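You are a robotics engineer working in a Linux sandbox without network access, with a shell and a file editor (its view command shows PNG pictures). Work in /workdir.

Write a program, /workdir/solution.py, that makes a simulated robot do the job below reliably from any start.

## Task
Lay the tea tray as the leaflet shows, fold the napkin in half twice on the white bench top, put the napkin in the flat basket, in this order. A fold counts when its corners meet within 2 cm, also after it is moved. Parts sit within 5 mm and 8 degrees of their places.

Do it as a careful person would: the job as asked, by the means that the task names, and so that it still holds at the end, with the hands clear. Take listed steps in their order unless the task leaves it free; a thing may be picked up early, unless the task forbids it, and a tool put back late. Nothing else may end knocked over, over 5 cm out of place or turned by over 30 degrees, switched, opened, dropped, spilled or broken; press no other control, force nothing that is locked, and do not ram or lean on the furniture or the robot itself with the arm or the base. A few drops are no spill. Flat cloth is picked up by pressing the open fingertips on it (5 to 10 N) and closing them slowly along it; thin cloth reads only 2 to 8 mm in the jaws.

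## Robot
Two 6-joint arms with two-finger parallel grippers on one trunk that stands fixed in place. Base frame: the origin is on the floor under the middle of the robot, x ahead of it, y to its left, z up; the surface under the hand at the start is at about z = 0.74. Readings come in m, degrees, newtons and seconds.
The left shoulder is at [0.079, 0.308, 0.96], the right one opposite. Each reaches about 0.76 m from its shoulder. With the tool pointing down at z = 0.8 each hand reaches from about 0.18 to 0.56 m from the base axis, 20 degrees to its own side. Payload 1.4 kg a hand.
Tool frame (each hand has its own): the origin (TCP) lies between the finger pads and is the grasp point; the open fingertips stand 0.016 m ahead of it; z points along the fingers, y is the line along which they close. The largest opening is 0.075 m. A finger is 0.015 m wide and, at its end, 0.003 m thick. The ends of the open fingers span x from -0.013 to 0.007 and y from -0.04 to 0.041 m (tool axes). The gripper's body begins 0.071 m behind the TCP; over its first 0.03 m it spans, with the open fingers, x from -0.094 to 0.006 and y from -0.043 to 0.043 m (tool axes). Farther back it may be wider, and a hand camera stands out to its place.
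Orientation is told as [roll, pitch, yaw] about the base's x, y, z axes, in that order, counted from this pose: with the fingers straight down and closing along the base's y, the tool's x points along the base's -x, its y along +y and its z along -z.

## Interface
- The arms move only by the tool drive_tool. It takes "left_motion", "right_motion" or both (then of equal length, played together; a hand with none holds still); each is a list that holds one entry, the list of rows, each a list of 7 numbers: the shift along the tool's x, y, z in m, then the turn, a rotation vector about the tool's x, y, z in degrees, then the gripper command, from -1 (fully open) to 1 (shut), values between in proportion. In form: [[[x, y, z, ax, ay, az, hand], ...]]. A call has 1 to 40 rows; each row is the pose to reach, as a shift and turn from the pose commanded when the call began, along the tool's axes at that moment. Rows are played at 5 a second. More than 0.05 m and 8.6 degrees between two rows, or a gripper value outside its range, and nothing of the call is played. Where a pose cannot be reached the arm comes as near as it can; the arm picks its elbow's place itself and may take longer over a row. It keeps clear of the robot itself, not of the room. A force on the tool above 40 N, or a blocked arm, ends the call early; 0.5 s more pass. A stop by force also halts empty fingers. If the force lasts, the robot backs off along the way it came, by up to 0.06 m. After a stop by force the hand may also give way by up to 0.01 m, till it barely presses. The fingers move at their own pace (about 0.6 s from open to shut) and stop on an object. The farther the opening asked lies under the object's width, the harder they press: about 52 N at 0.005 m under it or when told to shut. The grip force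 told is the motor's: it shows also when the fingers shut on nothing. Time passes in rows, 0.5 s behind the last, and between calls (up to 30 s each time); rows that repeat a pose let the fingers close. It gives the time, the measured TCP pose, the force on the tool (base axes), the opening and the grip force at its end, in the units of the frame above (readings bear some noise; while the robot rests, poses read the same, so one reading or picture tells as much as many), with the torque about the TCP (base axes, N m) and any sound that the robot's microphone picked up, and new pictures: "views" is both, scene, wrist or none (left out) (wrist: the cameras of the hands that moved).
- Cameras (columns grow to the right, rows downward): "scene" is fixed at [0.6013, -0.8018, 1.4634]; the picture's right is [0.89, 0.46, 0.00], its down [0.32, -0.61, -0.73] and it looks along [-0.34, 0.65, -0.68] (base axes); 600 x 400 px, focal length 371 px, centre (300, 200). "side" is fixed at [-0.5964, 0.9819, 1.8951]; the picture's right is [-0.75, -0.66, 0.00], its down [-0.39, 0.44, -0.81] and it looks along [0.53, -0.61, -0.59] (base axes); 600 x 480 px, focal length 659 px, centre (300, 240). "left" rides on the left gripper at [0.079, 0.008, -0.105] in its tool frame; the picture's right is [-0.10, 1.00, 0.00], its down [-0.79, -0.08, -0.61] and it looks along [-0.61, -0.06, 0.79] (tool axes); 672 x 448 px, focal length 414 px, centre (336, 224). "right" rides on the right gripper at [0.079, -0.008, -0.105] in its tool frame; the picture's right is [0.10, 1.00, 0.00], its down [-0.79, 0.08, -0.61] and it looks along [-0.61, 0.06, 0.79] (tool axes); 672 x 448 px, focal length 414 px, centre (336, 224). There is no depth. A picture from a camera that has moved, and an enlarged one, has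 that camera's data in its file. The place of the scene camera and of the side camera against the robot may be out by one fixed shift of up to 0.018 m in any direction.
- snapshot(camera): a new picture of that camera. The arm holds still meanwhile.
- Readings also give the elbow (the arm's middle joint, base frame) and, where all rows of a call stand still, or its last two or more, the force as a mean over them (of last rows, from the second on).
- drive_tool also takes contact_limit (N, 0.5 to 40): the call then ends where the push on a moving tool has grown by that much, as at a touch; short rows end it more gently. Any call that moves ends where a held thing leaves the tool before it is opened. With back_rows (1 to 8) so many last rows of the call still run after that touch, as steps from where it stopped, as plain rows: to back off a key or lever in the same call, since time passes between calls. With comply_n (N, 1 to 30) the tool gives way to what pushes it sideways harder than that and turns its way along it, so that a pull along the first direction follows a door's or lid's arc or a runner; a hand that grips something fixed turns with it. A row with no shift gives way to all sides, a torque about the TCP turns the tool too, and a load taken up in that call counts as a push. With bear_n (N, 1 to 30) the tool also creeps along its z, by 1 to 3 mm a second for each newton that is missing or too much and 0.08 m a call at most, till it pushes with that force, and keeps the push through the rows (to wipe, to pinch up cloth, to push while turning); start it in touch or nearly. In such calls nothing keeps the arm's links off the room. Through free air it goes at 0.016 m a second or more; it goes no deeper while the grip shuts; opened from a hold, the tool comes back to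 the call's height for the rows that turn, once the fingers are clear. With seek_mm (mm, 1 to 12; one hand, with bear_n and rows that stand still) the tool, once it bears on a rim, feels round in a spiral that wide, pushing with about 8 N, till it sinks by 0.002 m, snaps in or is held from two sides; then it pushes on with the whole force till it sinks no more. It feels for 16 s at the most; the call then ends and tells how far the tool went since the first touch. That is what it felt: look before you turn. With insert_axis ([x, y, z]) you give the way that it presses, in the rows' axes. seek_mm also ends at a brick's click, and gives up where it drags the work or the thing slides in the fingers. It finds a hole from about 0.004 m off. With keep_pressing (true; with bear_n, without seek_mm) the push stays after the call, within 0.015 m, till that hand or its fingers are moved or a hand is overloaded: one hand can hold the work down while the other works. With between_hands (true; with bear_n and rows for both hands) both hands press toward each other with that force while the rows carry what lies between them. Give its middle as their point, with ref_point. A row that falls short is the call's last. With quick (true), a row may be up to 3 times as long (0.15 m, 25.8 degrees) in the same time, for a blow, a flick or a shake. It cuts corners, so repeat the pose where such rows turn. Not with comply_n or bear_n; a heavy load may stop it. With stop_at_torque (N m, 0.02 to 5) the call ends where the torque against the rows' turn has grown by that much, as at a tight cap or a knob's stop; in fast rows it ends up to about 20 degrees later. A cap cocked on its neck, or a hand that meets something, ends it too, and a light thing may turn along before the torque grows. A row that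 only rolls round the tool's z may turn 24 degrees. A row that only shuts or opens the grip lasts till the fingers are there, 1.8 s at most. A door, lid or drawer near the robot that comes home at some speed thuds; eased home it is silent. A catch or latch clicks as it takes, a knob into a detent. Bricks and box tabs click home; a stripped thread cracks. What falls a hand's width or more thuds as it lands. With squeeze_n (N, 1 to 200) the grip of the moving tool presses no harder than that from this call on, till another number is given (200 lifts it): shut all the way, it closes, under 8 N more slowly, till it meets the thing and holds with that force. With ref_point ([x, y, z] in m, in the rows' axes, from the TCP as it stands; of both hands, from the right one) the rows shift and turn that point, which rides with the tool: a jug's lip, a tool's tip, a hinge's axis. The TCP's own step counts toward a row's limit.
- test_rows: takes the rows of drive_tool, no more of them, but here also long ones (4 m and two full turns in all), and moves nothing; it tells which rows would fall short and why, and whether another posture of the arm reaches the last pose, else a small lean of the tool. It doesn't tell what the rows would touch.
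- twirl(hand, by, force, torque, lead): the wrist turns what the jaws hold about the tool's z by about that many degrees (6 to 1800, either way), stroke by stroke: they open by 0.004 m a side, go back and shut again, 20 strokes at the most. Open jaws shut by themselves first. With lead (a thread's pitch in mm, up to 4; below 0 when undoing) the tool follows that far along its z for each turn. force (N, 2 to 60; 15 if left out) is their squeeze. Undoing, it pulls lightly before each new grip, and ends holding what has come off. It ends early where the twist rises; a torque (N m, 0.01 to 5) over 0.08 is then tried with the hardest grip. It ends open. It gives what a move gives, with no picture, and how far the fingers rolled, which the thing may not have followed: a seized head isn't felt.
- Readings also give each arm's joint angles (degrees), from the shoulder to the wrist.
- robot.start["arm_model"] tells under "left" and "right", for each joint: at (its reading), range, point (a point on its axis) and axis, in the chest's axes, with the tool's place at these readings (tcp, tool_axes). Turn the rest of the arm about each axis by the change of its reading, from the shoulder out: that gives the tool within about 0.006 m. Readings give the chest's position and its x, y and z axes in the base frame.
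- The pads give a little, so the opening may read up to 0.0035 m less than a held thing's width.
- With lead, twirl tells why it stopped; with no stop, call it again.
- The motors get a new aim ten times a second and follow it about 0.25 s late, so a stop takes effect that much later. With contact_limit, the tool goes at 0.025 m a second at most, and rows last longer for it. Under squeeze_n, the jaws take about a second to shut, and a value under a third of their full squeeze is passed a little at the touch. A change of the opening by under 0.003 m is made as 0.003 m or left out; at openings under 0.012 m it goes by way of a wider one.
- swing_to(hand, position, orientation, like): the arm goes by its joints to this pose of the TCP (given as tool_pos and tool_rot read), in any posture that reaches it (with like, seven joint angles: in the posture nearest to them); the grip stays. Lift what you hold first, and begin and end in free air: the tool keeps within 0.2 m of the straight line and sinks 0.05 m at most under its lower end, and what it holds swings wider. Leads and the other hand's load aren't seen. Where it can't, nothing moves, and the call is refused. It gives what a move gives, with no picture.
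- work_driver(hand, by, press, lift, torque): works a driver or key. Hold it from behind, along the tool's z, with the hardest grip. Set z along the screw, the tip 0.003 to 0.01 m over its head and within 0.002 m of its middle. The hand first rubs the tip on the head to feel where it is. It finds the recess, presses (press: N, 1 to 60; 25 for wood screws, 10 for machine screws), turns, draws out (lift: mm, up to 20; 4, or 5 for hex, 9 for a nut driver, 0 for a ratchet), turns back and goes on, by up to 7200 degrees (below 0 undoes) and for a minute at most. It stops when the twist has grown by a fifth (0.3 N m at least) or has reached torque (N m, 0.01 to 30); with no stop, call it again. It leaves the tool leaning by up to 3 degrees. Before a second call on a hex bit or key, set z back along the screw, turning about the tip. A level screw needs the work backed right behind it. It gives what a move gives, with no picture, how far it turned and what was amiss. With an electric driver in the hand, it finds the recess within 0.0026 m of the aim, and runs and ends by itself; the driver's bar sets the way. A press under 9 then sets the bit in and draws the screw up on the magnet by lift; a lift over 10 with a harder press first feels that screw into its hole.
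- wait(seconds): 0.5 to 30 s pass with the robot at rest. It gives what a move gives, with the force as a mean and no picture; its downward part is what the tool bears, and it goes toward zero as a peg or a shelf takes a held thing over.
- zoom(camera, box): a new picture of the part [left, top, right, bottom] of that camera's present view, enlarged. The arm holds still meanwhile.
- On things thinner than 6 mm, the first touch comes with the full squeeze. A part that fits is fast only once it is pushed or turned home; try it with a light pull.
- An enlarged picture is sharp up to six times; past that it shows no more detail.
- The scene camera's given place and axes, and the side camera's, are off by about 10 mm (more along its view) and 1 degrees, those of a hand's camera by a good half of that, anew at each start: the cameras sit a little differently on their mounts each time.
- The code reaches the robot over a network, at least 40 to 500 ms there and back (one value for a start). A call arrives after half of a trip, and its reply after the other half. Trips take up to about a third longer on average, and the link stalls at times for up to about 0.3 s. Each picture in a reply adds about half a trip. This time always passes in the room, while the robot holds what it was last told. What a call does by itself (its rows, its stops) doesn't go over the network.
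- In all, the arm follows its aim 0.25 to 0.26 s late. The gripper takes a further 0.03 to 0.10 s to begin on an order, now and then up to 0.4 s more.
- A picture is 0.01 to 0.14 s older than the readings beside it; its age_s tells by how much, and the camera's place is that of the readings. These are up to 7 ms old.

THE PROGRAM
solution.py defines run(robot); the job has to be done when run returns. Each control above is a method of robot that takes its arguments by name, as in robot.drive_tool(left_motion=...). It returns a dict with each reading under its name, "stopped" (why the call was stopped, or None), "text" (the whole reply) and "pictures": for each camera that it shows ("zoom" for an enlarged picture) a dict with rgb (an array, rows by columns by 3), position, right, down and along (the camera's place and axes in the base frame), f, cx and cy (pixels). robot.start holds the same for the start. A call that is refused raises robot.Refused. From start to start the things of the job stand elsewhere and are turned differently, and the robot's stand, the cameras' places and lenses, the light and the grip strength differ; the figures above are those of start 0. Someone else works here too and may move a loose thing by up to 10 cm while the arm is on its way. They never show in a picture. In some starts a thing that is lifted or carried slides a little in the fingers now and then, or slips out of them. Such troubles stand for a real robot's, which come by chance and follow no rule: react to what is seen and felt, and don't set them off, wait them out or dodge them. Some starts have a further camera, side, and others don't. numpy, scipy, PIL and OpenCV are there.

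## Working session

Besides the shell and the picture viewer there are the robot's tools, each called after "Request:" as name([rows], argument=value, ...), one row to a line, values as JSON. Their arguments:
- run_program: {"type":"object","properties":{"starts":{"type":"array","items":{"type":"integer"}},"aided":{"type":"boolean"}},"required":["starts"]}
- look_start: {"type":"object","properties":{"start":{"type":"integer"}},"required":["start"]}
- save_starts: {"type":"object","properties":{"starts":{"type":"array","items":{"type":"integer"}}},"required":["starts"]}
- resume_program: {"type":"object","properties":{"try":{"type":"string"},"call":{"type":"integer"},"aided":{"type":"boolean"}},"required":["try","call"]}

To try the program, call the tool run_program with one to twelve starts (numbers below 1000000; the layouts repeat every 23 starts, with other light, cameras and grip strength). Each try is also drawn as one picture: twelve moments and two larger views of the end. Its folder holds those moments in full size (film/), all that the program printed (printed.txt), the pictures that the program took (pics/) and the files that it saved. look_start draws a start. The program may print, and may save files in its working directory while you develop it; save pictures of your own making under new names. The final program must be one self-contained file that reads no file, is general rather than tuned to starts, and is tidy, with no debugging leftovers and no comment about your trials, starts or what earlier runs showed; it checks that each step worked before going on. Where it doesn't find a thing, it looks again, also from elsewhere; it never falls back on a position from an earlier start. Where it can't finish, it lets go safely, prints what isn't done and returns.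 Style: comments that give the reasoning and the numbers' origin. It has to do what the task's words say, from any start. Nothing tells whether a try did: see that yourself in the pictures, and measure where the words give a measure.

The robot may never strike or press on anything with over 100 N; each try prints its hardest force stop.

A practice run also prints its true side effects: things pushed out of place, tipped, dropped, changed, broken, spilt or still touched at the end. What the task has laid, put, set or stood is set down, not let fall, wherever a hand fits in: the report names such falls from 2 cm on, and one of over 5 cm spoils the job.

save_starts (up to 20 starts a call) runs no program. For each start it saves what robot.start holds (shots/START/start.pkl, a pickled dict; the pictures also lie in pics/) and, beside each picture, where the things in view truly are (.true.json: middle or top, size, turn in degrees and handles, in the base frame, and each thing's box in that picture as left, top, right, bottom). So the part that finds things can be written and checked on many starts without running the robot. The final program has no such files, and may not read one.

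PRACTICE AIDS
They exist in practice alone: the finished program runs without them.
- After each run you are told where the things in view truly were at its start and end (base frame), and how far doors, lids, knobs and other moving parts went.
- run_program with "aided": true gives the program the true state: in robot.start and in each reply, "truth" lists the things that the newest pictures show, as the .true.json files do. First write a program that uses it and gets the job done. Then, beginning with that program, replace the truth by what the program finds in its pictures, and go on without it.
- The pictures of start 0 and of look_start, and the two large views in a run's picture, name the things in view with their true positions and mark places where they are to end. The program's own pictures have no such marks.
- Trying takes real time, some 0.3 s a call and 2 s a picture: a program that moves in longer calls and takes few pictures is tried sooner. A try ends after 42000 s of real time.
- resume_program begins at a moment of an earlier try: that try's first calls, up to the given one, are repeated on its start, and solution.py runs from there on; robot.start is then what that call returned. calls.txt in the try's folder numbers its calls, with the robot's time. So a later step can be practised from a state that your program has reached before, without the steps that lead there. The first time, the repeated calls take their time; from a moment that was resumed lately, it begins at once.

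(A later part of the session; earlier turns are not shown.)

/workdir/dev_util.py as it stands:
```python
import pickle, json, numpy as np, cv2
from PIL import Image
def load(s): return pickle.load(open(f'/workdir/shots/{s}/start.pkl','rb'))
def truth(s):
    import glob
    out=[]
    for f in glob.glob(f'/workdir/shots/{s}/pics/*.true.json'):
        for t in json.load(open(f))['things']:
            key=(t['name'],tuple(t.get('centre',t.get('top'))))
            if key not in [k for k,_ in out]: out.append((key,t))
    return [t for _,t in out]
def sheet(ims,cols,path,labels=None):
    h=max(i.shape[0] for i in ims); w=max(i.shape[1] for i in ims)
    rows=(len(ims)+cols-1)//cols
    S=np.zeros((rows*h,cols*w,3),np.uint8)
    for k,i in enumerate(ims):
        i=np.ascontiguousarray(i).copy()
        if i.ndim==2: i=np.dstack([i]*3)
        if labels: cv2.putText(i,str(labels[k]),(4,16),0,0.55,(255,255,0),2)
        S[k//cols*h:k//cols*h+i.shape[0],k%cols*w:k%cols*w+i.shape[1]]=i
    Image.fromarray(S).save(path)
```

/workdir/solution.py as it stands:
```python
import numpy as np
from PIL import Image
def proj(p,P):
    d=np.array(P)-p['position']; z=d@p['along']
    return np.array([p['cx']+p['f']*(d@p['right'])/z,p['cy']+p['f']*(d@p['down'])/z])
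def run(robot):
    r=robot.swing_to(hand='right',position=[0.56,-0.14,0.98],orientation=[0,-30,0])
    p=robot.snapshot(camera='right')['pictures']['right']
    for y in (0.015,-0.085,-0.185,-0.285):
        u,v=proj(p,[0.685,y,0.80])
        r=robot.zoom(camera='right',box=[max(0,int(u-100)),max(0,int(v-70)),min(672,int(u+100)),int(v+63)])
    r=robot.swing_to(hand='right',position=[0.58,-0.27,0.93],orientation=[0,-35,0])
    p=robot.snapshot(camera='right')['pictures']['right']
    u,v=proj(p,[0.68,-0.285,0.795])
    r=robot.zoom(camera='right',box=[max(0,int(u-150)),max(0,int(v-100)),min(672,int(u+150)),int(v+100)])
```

View /workdir/v/a.png

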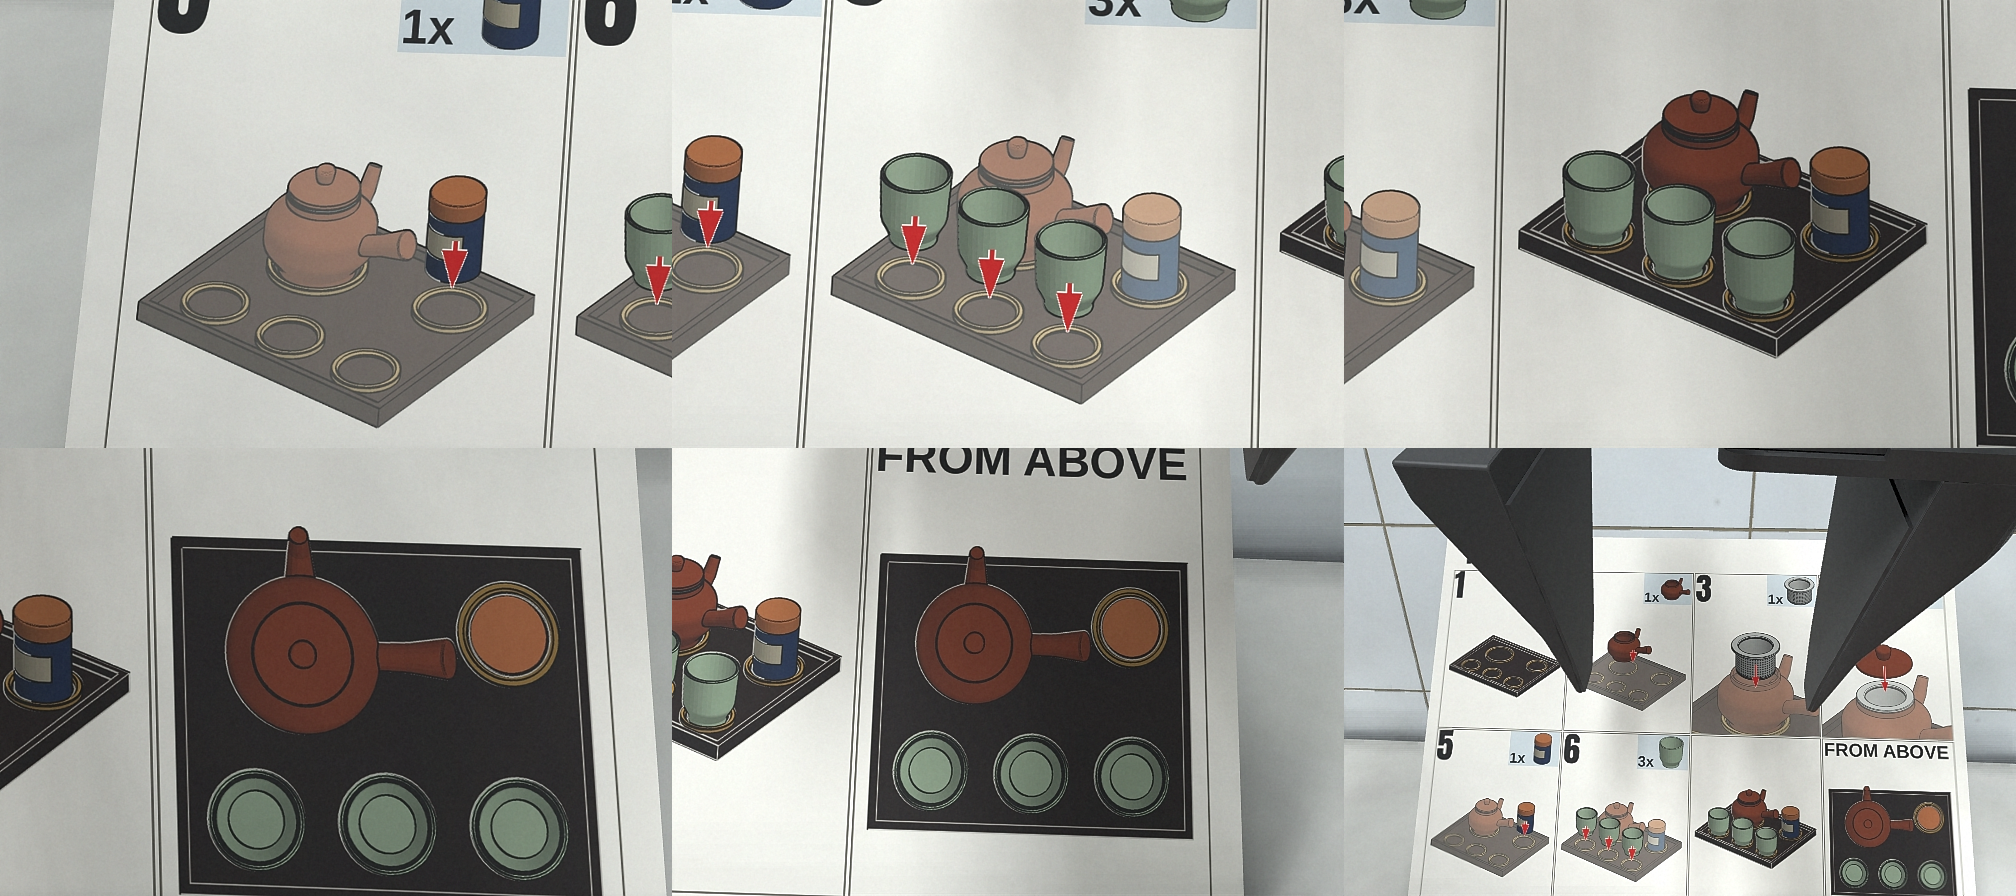

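```bash
cd /workdir; mkdir -p exp
cat > exp/base.py <<'E'
import numpy as np, pickle, time
from scipy.spatial.transform import Rotation as Rot
R0=np.diag([-1.,1,-1])
def rpy(r,p,y): return Rot.from_euler('xyz',[r,p,y],degrees=True).as_matrix()@R0
def to_rpy(R): return Rot.from_matrix(R@R0).as_euler('xyz',degrees=True)
def rv(R): return Rot.from_matrix(R).as_rotvec()
def ex(v): return Rot.from_rotvec(v).as_matrix()
def proj(p,P):
    d=np.array(P)-p['position']; z=d@p['along']
    return np.array([p['cx']+p['f']*(d@p['right'])/z,p['cy']+p['f']*(d@p['down'])/z]).T
class Bot:
    def __init__(s,robot):
        s.r=robot; s.last=robot.start; s.log=[]
        s.cmd={h:s.pose(h) for h in('left','right')}
        s.grip={h:1-2*s.last[h+'_finger_gap']/0.075 for h in('left','right')}
        s.truth=robot.start.get('truth')
    def pose(s,h): return np.array(s.last[h+'_tool_pos']),rpy(*s.last[h+'_tool_rot'])
    def note(s,r,tag=''):
        if 'clock' in r: s.last=r
        s.log.append(dict(tag=tag,r=r,cmd={h:s.cmd[h] for h in s.cmd}))
        return r
    def rows(s,h,way,n):
        p0,Rc=s.cmd[h]; out=[]; pa,Ra=p0,Rc; ga=s.grip[h]
        for (p,R,g),k in zip(way,n):
            if g is None: g=ga
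            w=rv(Ra.T@R)
            for i in range(1,k+1):
                t=i/k
                out.append([*(Rc.T@(pa+(np.array(p)-pa)*t-p0)),*np.degrees(rv(Rc.T@Ra@ex(w*t))),float(np.clip(ga+(g-ga)*t,-1,1))])
            pa,Ra,ga=np.array(p,float),R,g
        return [[float(x) for x in r] for r in out],(pa,Ra),ga
    def go(s,ways,step=0.03,turn=7,nmin=1,tag='',**kw):
        ns=None
        for h,way in ways.items():
            pa,Ra=s.cmd[h]; n=[]
            for p,R,g in way:
                n.append(int(max(nmin,np.ceil(np.linalg.norm(p-pa)/step),np.ceil(np.degrees(np.linalg.norm(rv(Ra.T@R)))/turn)))); pa,Ra=np.array(p,float),R
            ns=n if ns is None else list(np.maximum(ns,n))
        a={}
        for h,way in ways.items():
            rows,c,g=s.rows(h,way,ns); a[h+'_motion']=[rows]; s.cmd[h]=c; s.grip[h]=g
        r=s.r.drive_tool(**a,**kw)
        return s.note(r,tag)
    def mv(s,h,p,R=None,g=None,**kw):
        return s.go({h:[(np.array(p,float),s.cmd[h][1] if R is None else R,g)]},**kw)
    def swing(s,h,p,R,tag=''):
        r=s.r.swing_to(hand=h,position=[float(x) for x in p],orientation=[float(x) for x in to_rpy(R)])
        s.cmd[h]=(np.array(p,float),R); return s.note(r,tag)
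    def show(s,h,tag=''):
        p,R=s.pose(h); c,Rc=s.cmd[h]; r=s.last
        print(f"{tag} t={r['clock']} {h} p={np.round(p,4)} err={np.round((p-c)*1e3,1)} rot={np.round(np.degrees(rv(R@Rc.T)),1)} F={r[h+'_force']} gap={r[h+'_finger_gap']} gf={r[h+'_gripper_force']} stop={r['stopped']}")
    def extra(s):
        print('   >>',[l for l in s.last['text'].split('\n') if not l.startswith(('left_','right_','chest','clock'))])
    def snap(s,c,tag=''): return s.note(s.r.snapshot(camera=c),tag)['pictures'][c]
    def save(s,n='log.pkl'): pickle.dump(dict(start=s.r.start,log=s.log),open(n,'wb'))
E
cat > exp/a.py <<'E'
def run(robot):
    b=Bot(robot); rng=np.random.default_rng(1)
    T={t['name']:t for t in b.truth}
    c=np.array(T['tea tray']['centre'])
    b.mv('right',[0.3,-0.45,1.0],rpy(0,0,0))
    t0=time.time()
    k=0
    while k<26:
        yaw=rng.uniform(-90,90); pit=rng.uniform(-20,35); rol=rng.uniform(-15,15)
        R=rpy(rol,pit,yaw); d=rng.uniform(0.27,0.38)
        look=R@np.array([-0.37,-0.04,0.93])
        cam=c-look*d; p=cam-R@np.array([0.079,0.008,-0.105])
        if p[2]<0.86: continue
        rows,_,_=b.rows('left',[(p,R,-1)],[1])
        t=robot.test_rows(left_motion=[rows])
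        if k<2: print(t['text'], list(t))
        if 'short' in t['text'] and 'no row' not in t['text'].lower():
            print('X',t['text'][:150])
            if rng.random()<0.9: continue
        b.mv('left',p,R,g=-1,step=0.04)
        b.show('left',k); b.extra()
        b.snap('left','cal'); k+=1
    print('real',time.time()-t0)
    b.save()
E
cat exp/base.py exp/a.py > solution.py
```

```text
(no output)
```

Request:
run_program(starts=[1], aided=true)

```text
start 1: the program ran to its end; ended at 73 s after 87 calls; force stops 0; side effects: none; picture: runs/006_start1/film.png
truly, at the start (base frame, m): tea tray middle [0.345, 0.298, 0.748], turned -93.0 degrees; clay teapot middle [0.593, 0.207, 0.773], turned 25.0 degrees; tea tin middle [0.512, 0.382, 0.774], turned 99.0 degrees; small cup middle [0.633, 0.383, 0.768], turned 104.0 degrees; small cup middle [0.631, -0.231, 0.768], turned -139.0 degrees; small cup middle [0.553, -0.384, 0.768], turned 89.0 degrees; tea strainer middle [0.588, -0.475, 0.758], turned 165.0 degrees; teapot lid middle [0.518, -0.262, 0.753], turned 106.0 degrees; napkin middle [0.434, -0.051, 0.74], its own corners [[0.279, 0.108, 0.742], [0.276, -0.195, 0.741], [0.58, -0.203, 0.741], [0.582, 0.099, 0.741]], 100% lying open; white bench top top [0.578, -0.05, 0.74], turned -90.0 degrees; napkin basket top [0.339, -0.38, 0.744], turned -94.0 degrees; flat basket middle [0.339, -0.38, 0.754], turned -94.0 degrees
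truly, at the end (base frame, m): tea tray middle [0.345, 0.298, 0.748], turned -93.0 degrees; clay teapot middle [0.593, 0.207, 0.773], turned 25.0 degrees; tea tin middle [0.512, 0.382, 0.774], turned 99.0 degrees; small cup middle [0.633, 0.383, 0.768], turned 104.0 degrees; small cup middle [0.631, -0.231, 0.768], turned -139.0 degrees; small cup middle [0.553, -0.384, 0.768], turned 89.0 degrees; tea strainer middle [0.588, -0.475, 0.758], turned 165.0 degrees; teapot lid middle [0.518, -0.262, 0.753], turned 106.0 degrees; napkin middle [0.434, -0.051, 0.74], its own corners [[0.279, 0.108, 0.742], [0.276, -0.195, 0.741], [0.58, -0.203, 0.741], [0.582, 0.099, 0.741]], 100% lying open; white bench top top [0.578, -0.05, 0.74], turned -90.0 degrees; napkin basket top [0.339, -0.38, 0.744], turned -94.0 degrees; flat basket middle [0.339, -0.38, 0.754], turned -94.0 degrees
"left joints allow a turn about the tool's z of: [80.0, -160.0]"]
X left hand would fall short: row 1 (row 1: joint 4 at its end (1 is at the shoulder); short by 0.011 m and 4.0 degrees; no clear posture reaches the la
X left hand would fall short: row 1 (row 1: joint 4 at its end (1 is at the shoulder); short by 0.016 m and 32.0 degrees; no clear posture reaches the l
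18 t=54.9 left p=[0.3375 0.2414 0.8908] err=[ 15.6 -15.6  -5.4] rot=[ 2.4 -1.5  8.3] F=[-0.8, 1.7, -0.6] gap=0.075 gf=0.1 stop=None
   >> ["left joints allow a turn about the tool's z of: [240.0, -10.0]"]
19 t=59.8 left p=[0.3716 0.2538 0.9015] err=[ 10.2 -10.4  -3.5] rot=[ 2.4 -2.   9.4] F=[-4.8, 1.8, 0.3] gap=0.075 gf=0.1 stop=None
   >> ["left joints allow a turn about the tool's z of: [100.0, -140.0]"]
20 t=61.8 left p=[0.3213 0.2781 0.9381] err=[  7.5 -19.9  -4.2] rot=[ 2.9 -1.1  8.1] F=[2.7, -1.1, -0.2] gap=0.075 gf=0.2 stop=None
   >> ["left joints allow a turn about the tool's z of: [120.0, -130.0]"]
X left hand would fall short: row 1 (row 1: joint 4 at its end (1 is at the shoulder); short by 0.028 m and 14.0 degrees; no clear posture reaches the l
21 t=63.6 left p=[0.2906 0.3341 0.9063] err=[ -0.1 -21.9  -1.2] rot=[ 3.3 -1.2  9. ] F=[5.0, 0.3, 1.8] gap=0.075 gf=0.1 stop=None
   >> ["left joints allow a turn about the tool's z of: [90.0, -160.0]"]
22 t=65.0 left p=[0.2818 0.3087 0.9847] err=[ -1.3 -26.8  -5.7] rot=[ 2.1 -1.3  8.5] F=[-4.0, 1.5, -4.0] gap=0.075 gf=0.1 stop=None
   >> ["left joints allow a turn about the tool's z of: [100.0, -150.0]"]
X left hand would fall short: row 1 (row 1: joint 4 at its end (1 is at the shoulder); short by 0.035 m and 26.0 degrees; no clear posture reaches the l
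23 t=67.9 left p=[0.3553 0.3059 0.962 ] err=[-33.4  -8.3   7.1] rot=[  3.5 -10.5 -17. ] F=[-7.3, -1.3, -2.6] gap=0.075 gf=0.0 stop=None
   >> ['left hand out of reach, approached as far as the arm can: row 10 (row 10: joint 4 at its end (1 is at the shoulder); short by 0.009 m and 7.0 degrees)', "left joints allow a turn about the tool's z of: [150.0, -90.0]"]
24 t=69.5 left p=[0.2867 0.3446 0.9359] err=[-18.6  15.7  -6. ] rot=[  3.9  -9.6 -16.1] F=[3.5, 1.2, 1.5] gap=0.075 gf=0.1 stop=None
   >> ["left joints allow a turn about the tool's z of: [120.0, -130.0]"]
25 t=73.0 left p=[0.2802 0.4    0.9534] err=[-6.3 19.  -3.9] rot=[  3.6 -10.2 -16.1] F=[3.7, 1.5, 2.1] gap=0.075 gf=0.0 stop=None
   >> ["left joints allow a turn about the tool's z of: [20.0, -230.0]"]
real 165.33069324493408
```

```bash
cd /workdir; head -c 3500 runs/006_start1/printed.txt; ls runs/006_start1; python3 -c "
from dev_util import *
L=pickle.load(open('runs/006_start1/log.pkl','rb'))
ims=[e['r']['pictures']['left']['rgb'] for e in L['log'] if e['tag']=='cal']
sheet(ims[:6],3,'v/a.png')
"
```

```text
left hand would fall short: row 1 (row 1: joint 4 at its end (1 is at the shoulder); short by 0.111 m and 21.0 degrees; no clear posture reaches the last pose from here) ['stopped', 'text', 'left hand would fall short', 'truth', 'pictures']
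X left hand would fall short: row 1 (row 1: joint 4 at its end (1 is at the shoulder); short by 0.111 m and 21.0 degrees; no clear posture reaches the l
left hand would fall short: row 1 (row 1: joint 4 at its end (1 is at the shoulder); short by 0.073 m and 11.0 degrees; no clear posture reaches the last pose from here; it does with the tool turned by [-3.0, -15.0, 1.0] degrees about the base axes) ['stopped', 'text', 'left hand would fall short', 'truth', 'pictures']
X left hand would fall short: row 1 (row 1: joint 4 at its end (1 is at the shoulder); short by 0.073 m and 11.0 degrees; no clear posture reaches the l
every row is in reach ['stopped', 'text', 'every row is in reach', 'truth', 'pictures']
0 t=3.3 left p=[0.3156 0.3091 0.977 ] err=[-0.2  3.1 -2. ] rot=[ 0.5 -0.1 -0.5] F=[1.4, 1.4, 0.6] gap=0.075 gf=0.0 stop=None
   >> ["left joints allow a turn about the tool's z of: [160.0, -80.0]"]
every row is in reach ['stopped', 'text', 'every row is in reach', 'truth', 'pictures']
1 t=6.6 left p=[0.3495 0.3429 0.937 ] err=[-1.3 -0.2  3.4] rot=[-0.4 -0.3  0.8] F=[0.6, 1.0, 1.9] gap=0.075 gf=0.0 stop=None
   >> ["left joints allow a turn about the tool's z of: [70.0, -170.0]"]
2 t=8.2 left p=[0.3027 0.3262 0.9187] err=[2.1 0.1 0.8] rot=[-0.5 -0.   0.4] F=[2.8, 2.0, 3.6] gap=0.075 gf=0.0 stop=None
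   >> ["left joints allow a turn about the tool's z of: [60.0, -180.0]"]
X left hand would fall short: row 1 (row 1: joint 4 at its end (1 is at the shoulder); short by 0.059 m and 25.0 degrees; no clear posture reaches the l
3 t=9.8 left p=[0.2621 0.3149 0.9314] err=[ 5.3 -0.6  1. ] rot=[-0.4 -0.6 -0.3] F=[3.4, 1.2, 2.9] gap=0.075 gf=0.1 stop=None
   >> ["left joints allow a turn about the tool's z of: [90.0, -170.0]"]
4 t=11.8 left p=[0.3216 0.2842 0.9596] err=[-2.7  1.3 -0.7] rot=[-0.3 -0.   0.7] F=[-5.4, 2.8, -3.0] gap=0.075 gf=0.0 stop=None
   >> ["left joints allow a turn about the tool's z of: [70.0, -180.0]"]
5 t=16.9 left p=[0.3193 0.2052 0.9191] err=[ 1.   0.3 -0.7] rot=[-0.2  0.3 -0. ] F=[1.3, 1.2, 0.1] gap=0.075 gf=0.0 stop=None
   >> ["left joints allow a turn about the tool's z of: [230.0, -10.0]"]
6 t=22.3 left p=[0.3175 0.2816 0.9568] err=[ 2.5  0.1 -0.1] rot=[ 0.3 -0.3  0.4] F=[3.2, -0.7, 0.6] gap=0.075 gf=0.2 stop=None
   >> ["left joints allow a turn about the tool's z of: [60.0, -190.0]"]
X left hand would fall short: row 1 (row 1: joint 4 at its end (1 is at the shoulder); short by 0.015 m and 9.0 degrees; no clear posture reaches the la
7 t=23.9 left p=[0.35   0.2513 0.975 ] err=[-2.6  3.1 -0.3] rot=[ 0.1 -0.3 -0.3] F=[-6.2, 3.5, -2.4] gap=0.075 gf=0.1 stop=None
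   >> ["left joints allow a turn about the tool's z of: [80.0, 0.0]"]
8 t=25.4 left p=[0.385  0.2809 0.8999] err=[-5.7  0.   3.4] rot=[ 0.6 -0.3  0. ] F=[-5.9, 1.7, 0.5] gap=0.075 gf=0.0 stop=None
   >> ["left joints allow a turn about the tool's z of: [80.0, 0.0]"]
X left hand would fall short: row 1 (row 1: joint 4 at its end (1 is at the shoulder); short by 0.065 m and 112.0 degrees; no clear posture reaches the 
9 t=28.0 left p=[0.3257 0.2882 0.9839] err=[ 0.7 -0.5 -1.2] rot=[-0.2  0.1  0.4] F=[3.9, -0.9, 3.0] gap=0.075 gf=0.0 stop=None
   >> ["left joints allow a turn about the tool's z of: [40.0, -200.0]"]
10 t=30.4 lefcalls.txt
film
film.png
log.pkl
pics
printed.txt
solution.py
```

View /workdir/v/a.png

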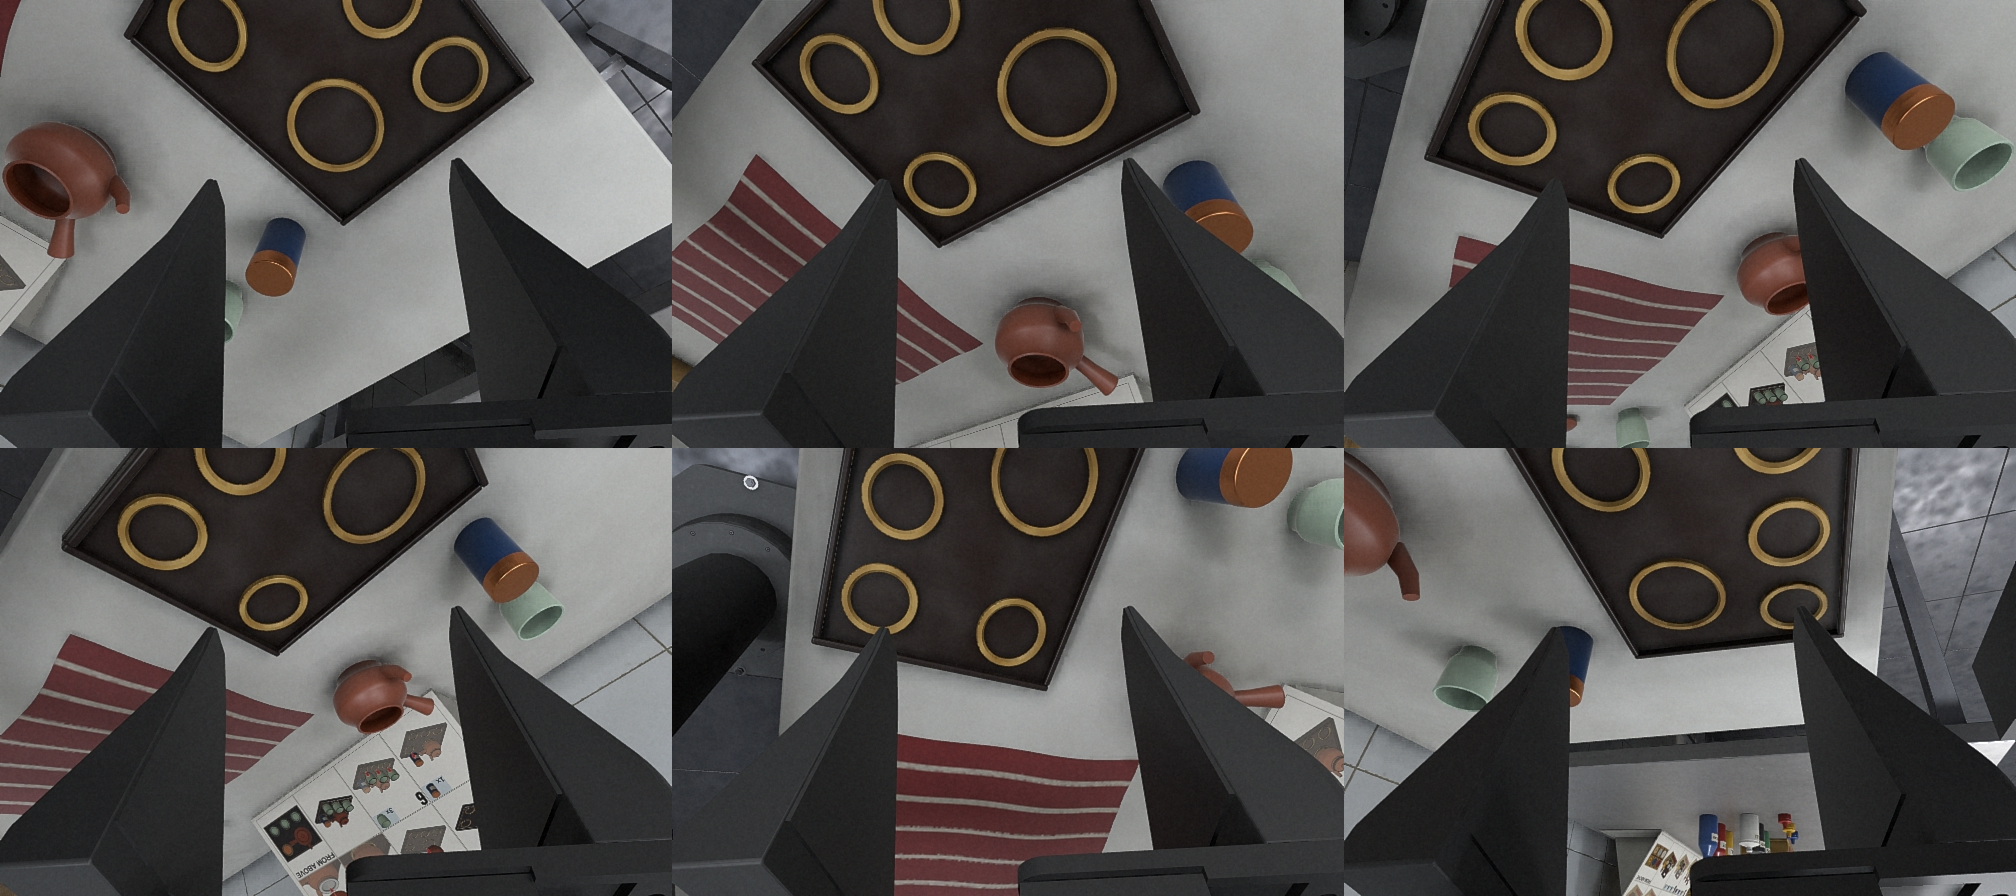

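```bash
cd /workdir; cat > t1.py <<'E'
from dev_util import *
H=cv2.getPerspectiveTransform(np.float32([[881,553],[1187,562],[1193,838],[867,828]]),np.float32([[-120,100],[120,100],[120,-100],[-120,-100]]))
print(cv2.perspectiveTransform(np.float32([[[974,642],[1131,627],[930,770],[1030,773],[1131,776],[1090,646],[977,547],[916,641],[1031,644]]]),H)[0].round(1))
ims=[]
for s in range(12):
    st=load(s)
    for h in('left','right'):
        p=st['pictures'][h]
        ims.append(p['rgb'][120:260,150:520])
sheet(ims,4,'v/a.png',[f'{s}{h}' for s in range(12) for h in 'LR'])
import sys; sys.path.insert(0,'exp')
from base import *
for s in range(6):
    st=load(s)
    for h in('left','right'):
        p=st['pictures'][h]; R=rpy(*st[h+'_tool_rot']); t=np.array(st[h+'_tool_pos'])
        print(s,h,p['f'],p['cx'],p['cy'],p['rgb'].shape,(R.T@(p['position']-t)).round(4),(R.T@p['right']).round(3),(R.T@p['along']).round(3),[proj(p,t+R@np.array([0,y,0.016])).round() for y in(-.0375,.0375)])
E
python3 t1.py
```

```text
[[-45.1  34.6]
 [ 75.7  49.3]
 [-75.2 -58.6]
 [ -0.6 -58.6]
 [ 74.8 -58.5]
 [ 44.1  34.2]
 [-44.8 106.8]
 [-89.7  34.1]
 [ -1.3  34.4]]
0 left 414.2 336.0 224.0 (448, 672, 3) [ 0.079   0.0082 -0.1052] [-0.098  0.995  0.001] [-0.609 -0.061  0.791] [array([230., 200.]), array([444., 182.])]
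0 right 414.2 336.0 224.0 (448, 672, 3) [ 0.0795 -0.0071 -0.1047] [0.098 0.995 0.001] [-0.609  0.06   0.791] [array([225., 184.]), array([440., 202.])]
1 left 414.2 336.0 224.0 (448, 672, 3) [ 0.0792  0.008  -0.1051] [-0.099  0.995 -0.001] [-0.609 -0.06   0.79 ] [array([230., 201.]), array([444., 183.])]
1 right 414.2 336.0 224.0 (448, 672, 3) [ 0.0802 -0.0075 -0.1045] [ 0.095  0.995 -0.001] [-0.61   0.059  0.79 ] [array([227., 186.]), array([440., 203.])]
2 left 414.2 336.0 224.0 (448, 672, 3) [ 0.0794  0.0075 -0.1053] [-0.097  0.995 -0.   ] [-0.609 -0.059  0.791] [array([232., 201.]), array([445., 183.])]
2 right 414.2 336.0 224.0 (448, 672, 3) [ 0.0787 -0.0085 -0.1044] [ 0.098  0.995 -0.   ] [-0.609  0.06   0.791] [array([229., 183.]), array([444., 201.])]
3 left 414.2 336.0 224.0 (448, 672, 3) [ 0.0792  0.0081 -0.1053] [-0.096  0.995 -0.   ] [-0.61  -0.058  0.79 ] [array([229., 200.]), array([443., 183.])]
3 right 414.2 336.0 224.0 (448, 672, 3) [ 0.08   -0.0078 -0.1048] [0.098 0.995 0.   ] [-0.61  0.06  0.79] [array([227., 185.]), array([441., 203.])]
4 left 414.2 336.0 224.0 (448, 672, 3) [ 0.079   0.0082 -0.1056] [-0.096  0.995  0.001] [-0.609 -0.059  0.791] [array([229., 200.]), array([443., 182.])]
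4 right 414.2 336.0 224.0 (448, 672, 3) [ 0.0797 -0.0076 -0.1044] [ 0.098  0.995 -0.   ] [-0.608  0.06   0.791] [array([226., 186.]), array([441., 203.])]
5 left 414.2 336.0 224.0 (448, 672, 3) [ 0.0788  0.0075 -0.1052] [-0.096  0.995  0.001] [-0.609 -0.06   0.791] [array([231., 199.]), array([446., 182.])]
5 right 414.2 336.0 224.0 (448, 672, 3) [ 0.0783 -0.0074 -0.1045] [0.099 0.995 0.001] [-0.609  0.059  0.791] [array([226., 182.]), array([442., 200.])]
```

View /workdir/v/a.png

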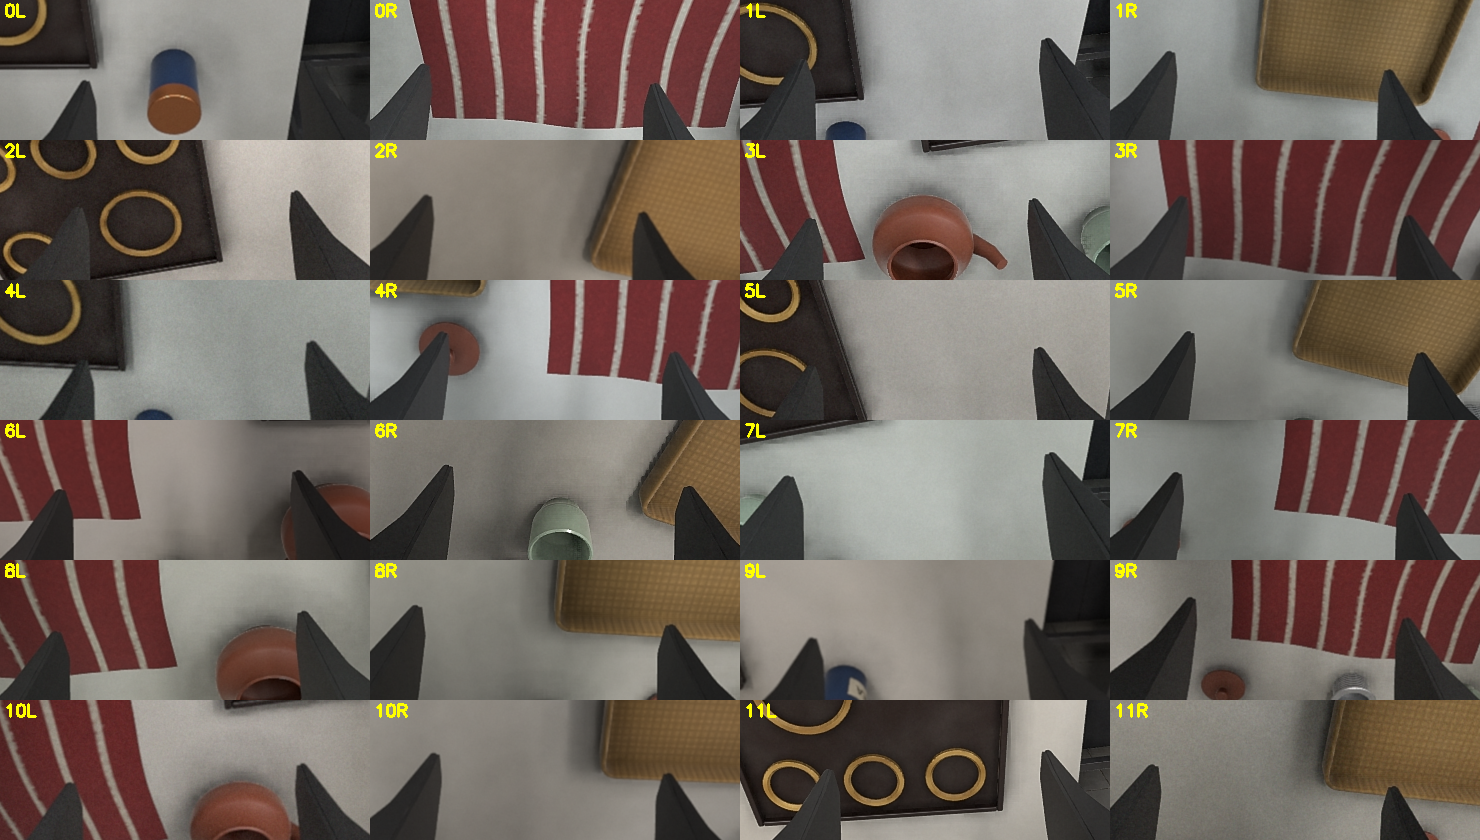

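```bash
cd /workdir; cat > cal1.py <<'E'
from dev_util import *
import sys; sys.path.insert(0,'exp')
from base import *
from scipy.optimize import least_squares
from scipy.ndimage import map_coordinates
RINGS=np.array([[-.045,.035,.039],[.075,.05,.028],[-.075,-.058,.0265],[0,-.058,.0265],[.075,-.058,.0265]])
def camR(p): 
    M=np.array([p['right'],p['down'],p['along']]).T
    u,_,v=np.linalg.svd(M); return u@v
def pr(p,R,t,P):
    d=(P-t)@R; return np.c_[p['cx']+p['f']*d[:,0]/d[:,2],p['cy']+p['f']*d[:,1]/d[:,2]]
def gold(rgb):
    a=rgb.astype(np.float32); r,g,b=a[...,0],a[...,1],a[...,2]
    hsv=cv2.cvtColor(rgb,cv2.COLOR_RGB2HSV)
    return (hsv[...,0]>=15)&(hsv[...,0]<=30)&(hsv[...,1]>80)&(hsv[...,2]>70)
def ringpts(p,R,t,zr,rings,w=0.007):
    a=p['rgb'].astype(np.float32); G=a[...,1]-a[...,2]+0.5*(a[...,0]-a[...,2])
    out=[]
    for k,(x,y,r) in enumerate(rings):
        for an in np.arange(0,2*np.pi,np.pi/24):
            s=np.linspace(-w,w,41)
            P=np.c_[x+(r+s)*np.cos(an),y+(r+s)*np.sin(an),s*0+zr]
            uv=pr(p,R,t,P)
            if uv.min()<2 or uv[:,0].max()>669 or uv[:,1].max()>445: continue
            v=map_coordinates(G,[uv[:,1]-.5,uv[:,0]-.5],order=1)
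            lo=max(v[:3].mean(),v[-3:].mean())
            if v.max()<50 or lo>0.3*v.max(): continue
            m=np.clip((v-0.35*v.max())/(0.3*v.max()),0,1)
            c=(m*s).sum()/m.sum(); wd=m.sum()*(s[1]-s[0])
            if not 0.003<wd<0.009: continue
            q=pr(p,R,t,np.array([[x+(r+c)*np.cos(an),y+(r+c)*np.sin(an),zr]]))[0]
            out.append((k,q[0],q[1],wd))
    return np.array(out)
def back(p,R,t,uv,z):
    d=np.c_[(uv[:,0]-p['cx'])/p['f'],(uv[:,1]-p['cy'])/p['f'],np.ones(len(uv))]@R.T
    return t+d*((z-t[2])/d[:,2])[:,None]
def solve(p,R,t):
    m=gold(p['rgb']); v,u=np.nonzero(m); uv=np.c_[u+.5,v+.5]
    P=back(p,R,t,uv,0); k=(abs(P[:,0])<.14)&(abs(P[:,1])<.12); uv=uv[k][::8]
    if len(uv)<100: return None
    P=back(p,R,t,uv,0)
    def dist(P): 
        d=np.linalg.norm(P[:,None,:2]-RINGS[None,:,:2],axis=2)-RINGS[:,2]; return d[np.arange(len(d)),abs(d).argmin(1)]
    best=min((np.minimum(abs(dist(P+[dx,dy,0])),.008).mean(),dx,dy) for dx in np.arange(-.04,.041,.005) for dy in np.arange(-.04,.041,.005))
    t=t+[best[1],best[2],0]
    s=least_squares(lambda x: np.r_[dist(back(p,ex(x[:3])@R,t+x[3:],uv,0))/.003,x[:3]/.05,x[3:]/.02],np.zeros(6),loss='soft_l1',x_scale=.01).x
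    R,t=ex(s[:3])@R,t+s[3:]
    for it in range(2):
        o=ringpts(p,R,t,0,RINGS); k=o[:,0].astype(int)
        s=least_squares(lambda x: (np.linalg.norm(back(p,ex(x[:3])@R,t+x[3:],o[:,1:3],0)[:,:2]-RINGS[k,:2],axis=1)-RINGS[k,2])/.0005,np.zeros(6),loss='soft_l1',x_scale=.01)
        R,t=ex(s.x[:3])@R,t+s.x[3:]
    return R,t,o,np.std(s.fun)*.5
if __name__=='__main__':
    L=pickle.load(open(sys.argv[1]+'/log.pkl','rb'))
    tr=[t for t in L['start']['truth'] if t['name']=='tea tray'][0]
    Rt=ex([0,0,np.radians(tr['yaw'])]); ct=np.array([*tr['centre'][:2],0.749])
    D=[]; last=None
    for e in L['log']:
        if 'clock' in e['r'] and 'left_tool_pos' in e['r']: last=e['r']
        if e['tag']!='cal': continue
        p=e['r']['pictures']['left']; Rc=camR(p)
        s=solve(p,Rt.T@Rc,Rt.T@(p['position']-ct))
        if s is None: continue
        R,t,o,rms=s
        D.append(dict(p=p,R=R,t=t,o=o,last=last))
        print(len(o),round(rms,2),'w',np.median(o[:,3]).round(4),'dpos',((Rt@t+ct-p['position'])*1e3).round(1),'drot base',np.degrees(rv(Rt@R@Rc.T)).round(1),'tool',np.degrees(rpy(*last['left_tool_rot']).T@rv(Rt@R@Rc.T)).round(1),last['left_joint angles'])
    def res(x):
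        rg=RINGS.copy(); rg[:2]+=x[:6].reshape(2,3); rg[2:,2]+=x[6]
        out=[]
        for i,d in enumerate(D):
            y=x[7+6*i:13+6*i]; k=d['o'][:,0].astype(int)
            out.append((np.linalg.norm(back(d['p'],ex(y[:3])@d['R'],d['t']+y[3:],d['o'][:,1:3],0)[:,:2]-rg[k,:2],axis=1)-rg[k,2])/.0005)
        return np.concatenate(out)
    s=least_squares(res,np.zeros(7+6*len(D)),loss='soft_l1',x_scale=.01,max_nfev=15)
    print((RINGS[:2]+s.x[:6].reshape(2,3)).round(4),RINGS[2,2]+s.x[6],np.std(s.fun)*.5)
    pickle.dump((D,Rt,ct,L['start']),open(sys.argv[1]+'/D.pkl','wb'))
E
python3 cal1.py runs/006_start1
```

```text
142 1.03 w 0.0065 dpos [  7.  -24.2 -14.8] drot base [ 7.6 -3.6  3.1] tool [-2.3 -8.2 -2.8] [-13.1, 8.3, 0.0, 98.7, 78.3, 81.0, 32.1]
160 0.96 w 0.0068 dpos [-11.6 -12.3  -6.7] drot base [ 3.7 -6.7  2. ] tool [-6.7 -3.8 -1.8] [-6.0, 22.3, 0.0, 89.5, 78.9, 84.5, -40.7]
149 0.91 w 0.007 dpos [-10.6 -15.2  -1. ] drot base [ 2.1 -6.9  2.4] tool [-6.9 -2.3 -2. ] [1.8, -7.5, 0.0, 125.4, 52.8, 89.9, -50.7]
134 0.84 w 0.0072 dpos [ -8.6 -18.2  -4.7] drot base [ 1.2 -7.3  2.6] tool [-6.1 -4.3 -2.5] [7.0, -24.2, 0.0, 135.3, 51.2, 95.4, -32.8]
164 0.89 w 0.0065 dpos [ -1.6 -10.5  -4.6] drot base [-1.2 -4.9  1.2] tool [-3.7 -2.6 -2.6] [20.6, 5.1, 0.0, 107.9, 70.2, 105.9, -48.4]
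142 1.01 w 0.0064 dpos [-11.9   0.9   1.2] drot base [-1.7 -7.9  1.3] tool [ 7.3 -0.3 -3.6] [21.7, 4.1, 0.0, 113.1, 66.1, 107.3, 97.3]
159 0.94 w 0.0066 dpos [  3.2 -10.9  -0.4] drot base [-1.7 -3.7  1.1] tool [-2.9 -2.  -2.3] [24.1, -0.1, 0.0, 114.7, 65.4, 108.9, -55.7]
157 0.95 w 0.0064 dpos [ 17.  -12.5 -13.6] drot base [-1.4 -2.1  0.8] tool [-0.8 -2.  -1.5] [25.5, 24.3, 0.0, 84.8, 87.5, 109.8, -36.4]
158 0.95 w 0.0062 dpos [ -8.9 -13.4 -17.9] drot base [ 1.  -5.9  0.7] tool [-4.7 -2.9 -2.5] [12.9, 43.4, 0.0, 72.4, 88.3, 99.5, -38.3]
160 0.92 w 0.0064 dpos [ -9.8 -21.    1.4] drot base [ 0.1 -5.6  1.7] tool [-5.   0.3 -3.1] [21.5, -0.7, 0.0, 108.6, 72.1, 106.5, -67.7]
148 0.85 w 0.0069 dpos [-15.2 -13.7  -3.6] drot base [ 3.  -7.5  2.3] tool [-7.4 -3.8 -1.6] [-5.5, -13.3, 0.0, 118.4, 66.4, 87.6, -44.7]
166 1.06 w 0.0067 dpos [-5.4  3.7  1.7] drot base [-1.2 -6.5  1.3] tool [ 6.1  0.4 -2.7] [19.7, 1.8, 0.0, 104.3, 75.8, 101.9, 103.0]
105 0.77 w 0.0067 dpos [-14.5 -24.  -10.3] drot base [ 6.7 -7.   2.3] tool [-6.6 -7.  -2.4] [-9.9, 27.2, 0.0, 79.1, 87.6, 82.3, -14.2]
124 1.12 w 0.0062 dpos [-16.6 -40.5 -31.1] drot base [13.1 -6.1  1. ] tool [  0.8 -14.3  -1.8] [-18.6, 36.6, 0.0, 79.7, 84.3, 74.8, 44.3]
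160 0.97 w 0.0065 dpos [-2.6 -0.2 -9.7] drot base [ 0.5 -6.6  1.5] tool [ 4.9 -3.5 -3.1] [12.6, 17.2, 0.0, 105.8, 63.3, 103.6, 70.9]
140 0.89 w 0.0064 dpos [-3.5 -4.6 -5.3] drot base [ 0.5 -7.2  2.4] tool [ 5.6 -3.5 -3.7] [14.6, -3.9, 0.0, 123.4, 54.6, 103.1, 80.6]
140 0.95 w 0.0066 dpos [  7.4 -14.3 -12. ] drot base [ 3.  -6.   3.6] tool [ 1.1 -6.5 -3.7] [7.3, -3.4, 0.0, 128.6, 44.4, 99.0, 49.4]
152 1.01 w 0.0068 dpos [-14.6 -18.5  -4.9] drot base [ 4.5 -7.4  2.1] tool [-7.7 -4.  -2. ] [-5.3, 19.1, 0.0, 89.2, 80.0, 85.6, -39.0]
146 1.1 w 0.0065 dpos [-2.9  7.6  6. ] drot base [-0.7 -5.8  1.8] tool [ 5.3  1.  -2.8] [10.1, -2.2, 0.0, 126.9, 49.3, 101.2, 106.7]
108 0.91 w 0.0063 dpos [-21.5 -19.4 -25.4] drot base [ 1.7 -9.5  1.7] tool [-5.4 -6.3 -5.1] [18.0, 37.8, 0.0, 80.0, 81.2, 104.5, -14.3]
111 0.69 w 0.0066 dpos [-16.5 -23.  -21.9] drot base [ 2.6 -9.2  2.5] tool [-4.6 -7.8 -3.9] [10.6, 10.3, 0.0, 103.9, 68.3, 98.3, -3.4]
125 0.72 w 0.0072 dpos [-1.6 -5.3 -4.6] drot base [ 3.2 -5.6  2.1] tool [-4.9 -4.6 -0.5] [-11.5, -7.2, 0.0, 127.4, 49.7, 78.9, -26.9]
139 0.87 w 0.0069 dpos [-12.2 -23.2 -11.5] drot base [ 2.8 -7.8  2.9] tool [-6.  -5.7 -3.1] [4.4, -6.3, 0.0, 109.2, 72.7, 93.5, -20.8]
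123 0.89 w 0.0064 dpos [-17.    4.4 -22.3] drot base [ 2.3 -8.1  0.4] tool [ 2.2 -8.2 -0.4] [-6.0, 26.5, 0.0, 79.8, 87.3, 87.6, 24.3]
121 0.79 w 0.007 dpos [ -7.4   5.1 -16.8] drot base [ 3.7 -6.2  1.1] tool [-1.7 -7.1  0.7] [-20.4, -1.0, 0.0, 116.2, 62.5, 76.5, -2.4]
157 0.8 w 0.0068 dpos [-21.2  -6.1  10.3] drot base [ 4.6 -6.3  2.2] tool [-7.8  2.2  0.1] [-24.7, -16.5, 0.0, 124.3, 62.0, 74.9, -92.3]
[[-0.0451  0.0348  0.0376]
 [ 0.0747  0.0497  0.0271]] 0.02455334903316621 0.13423456609800033
```

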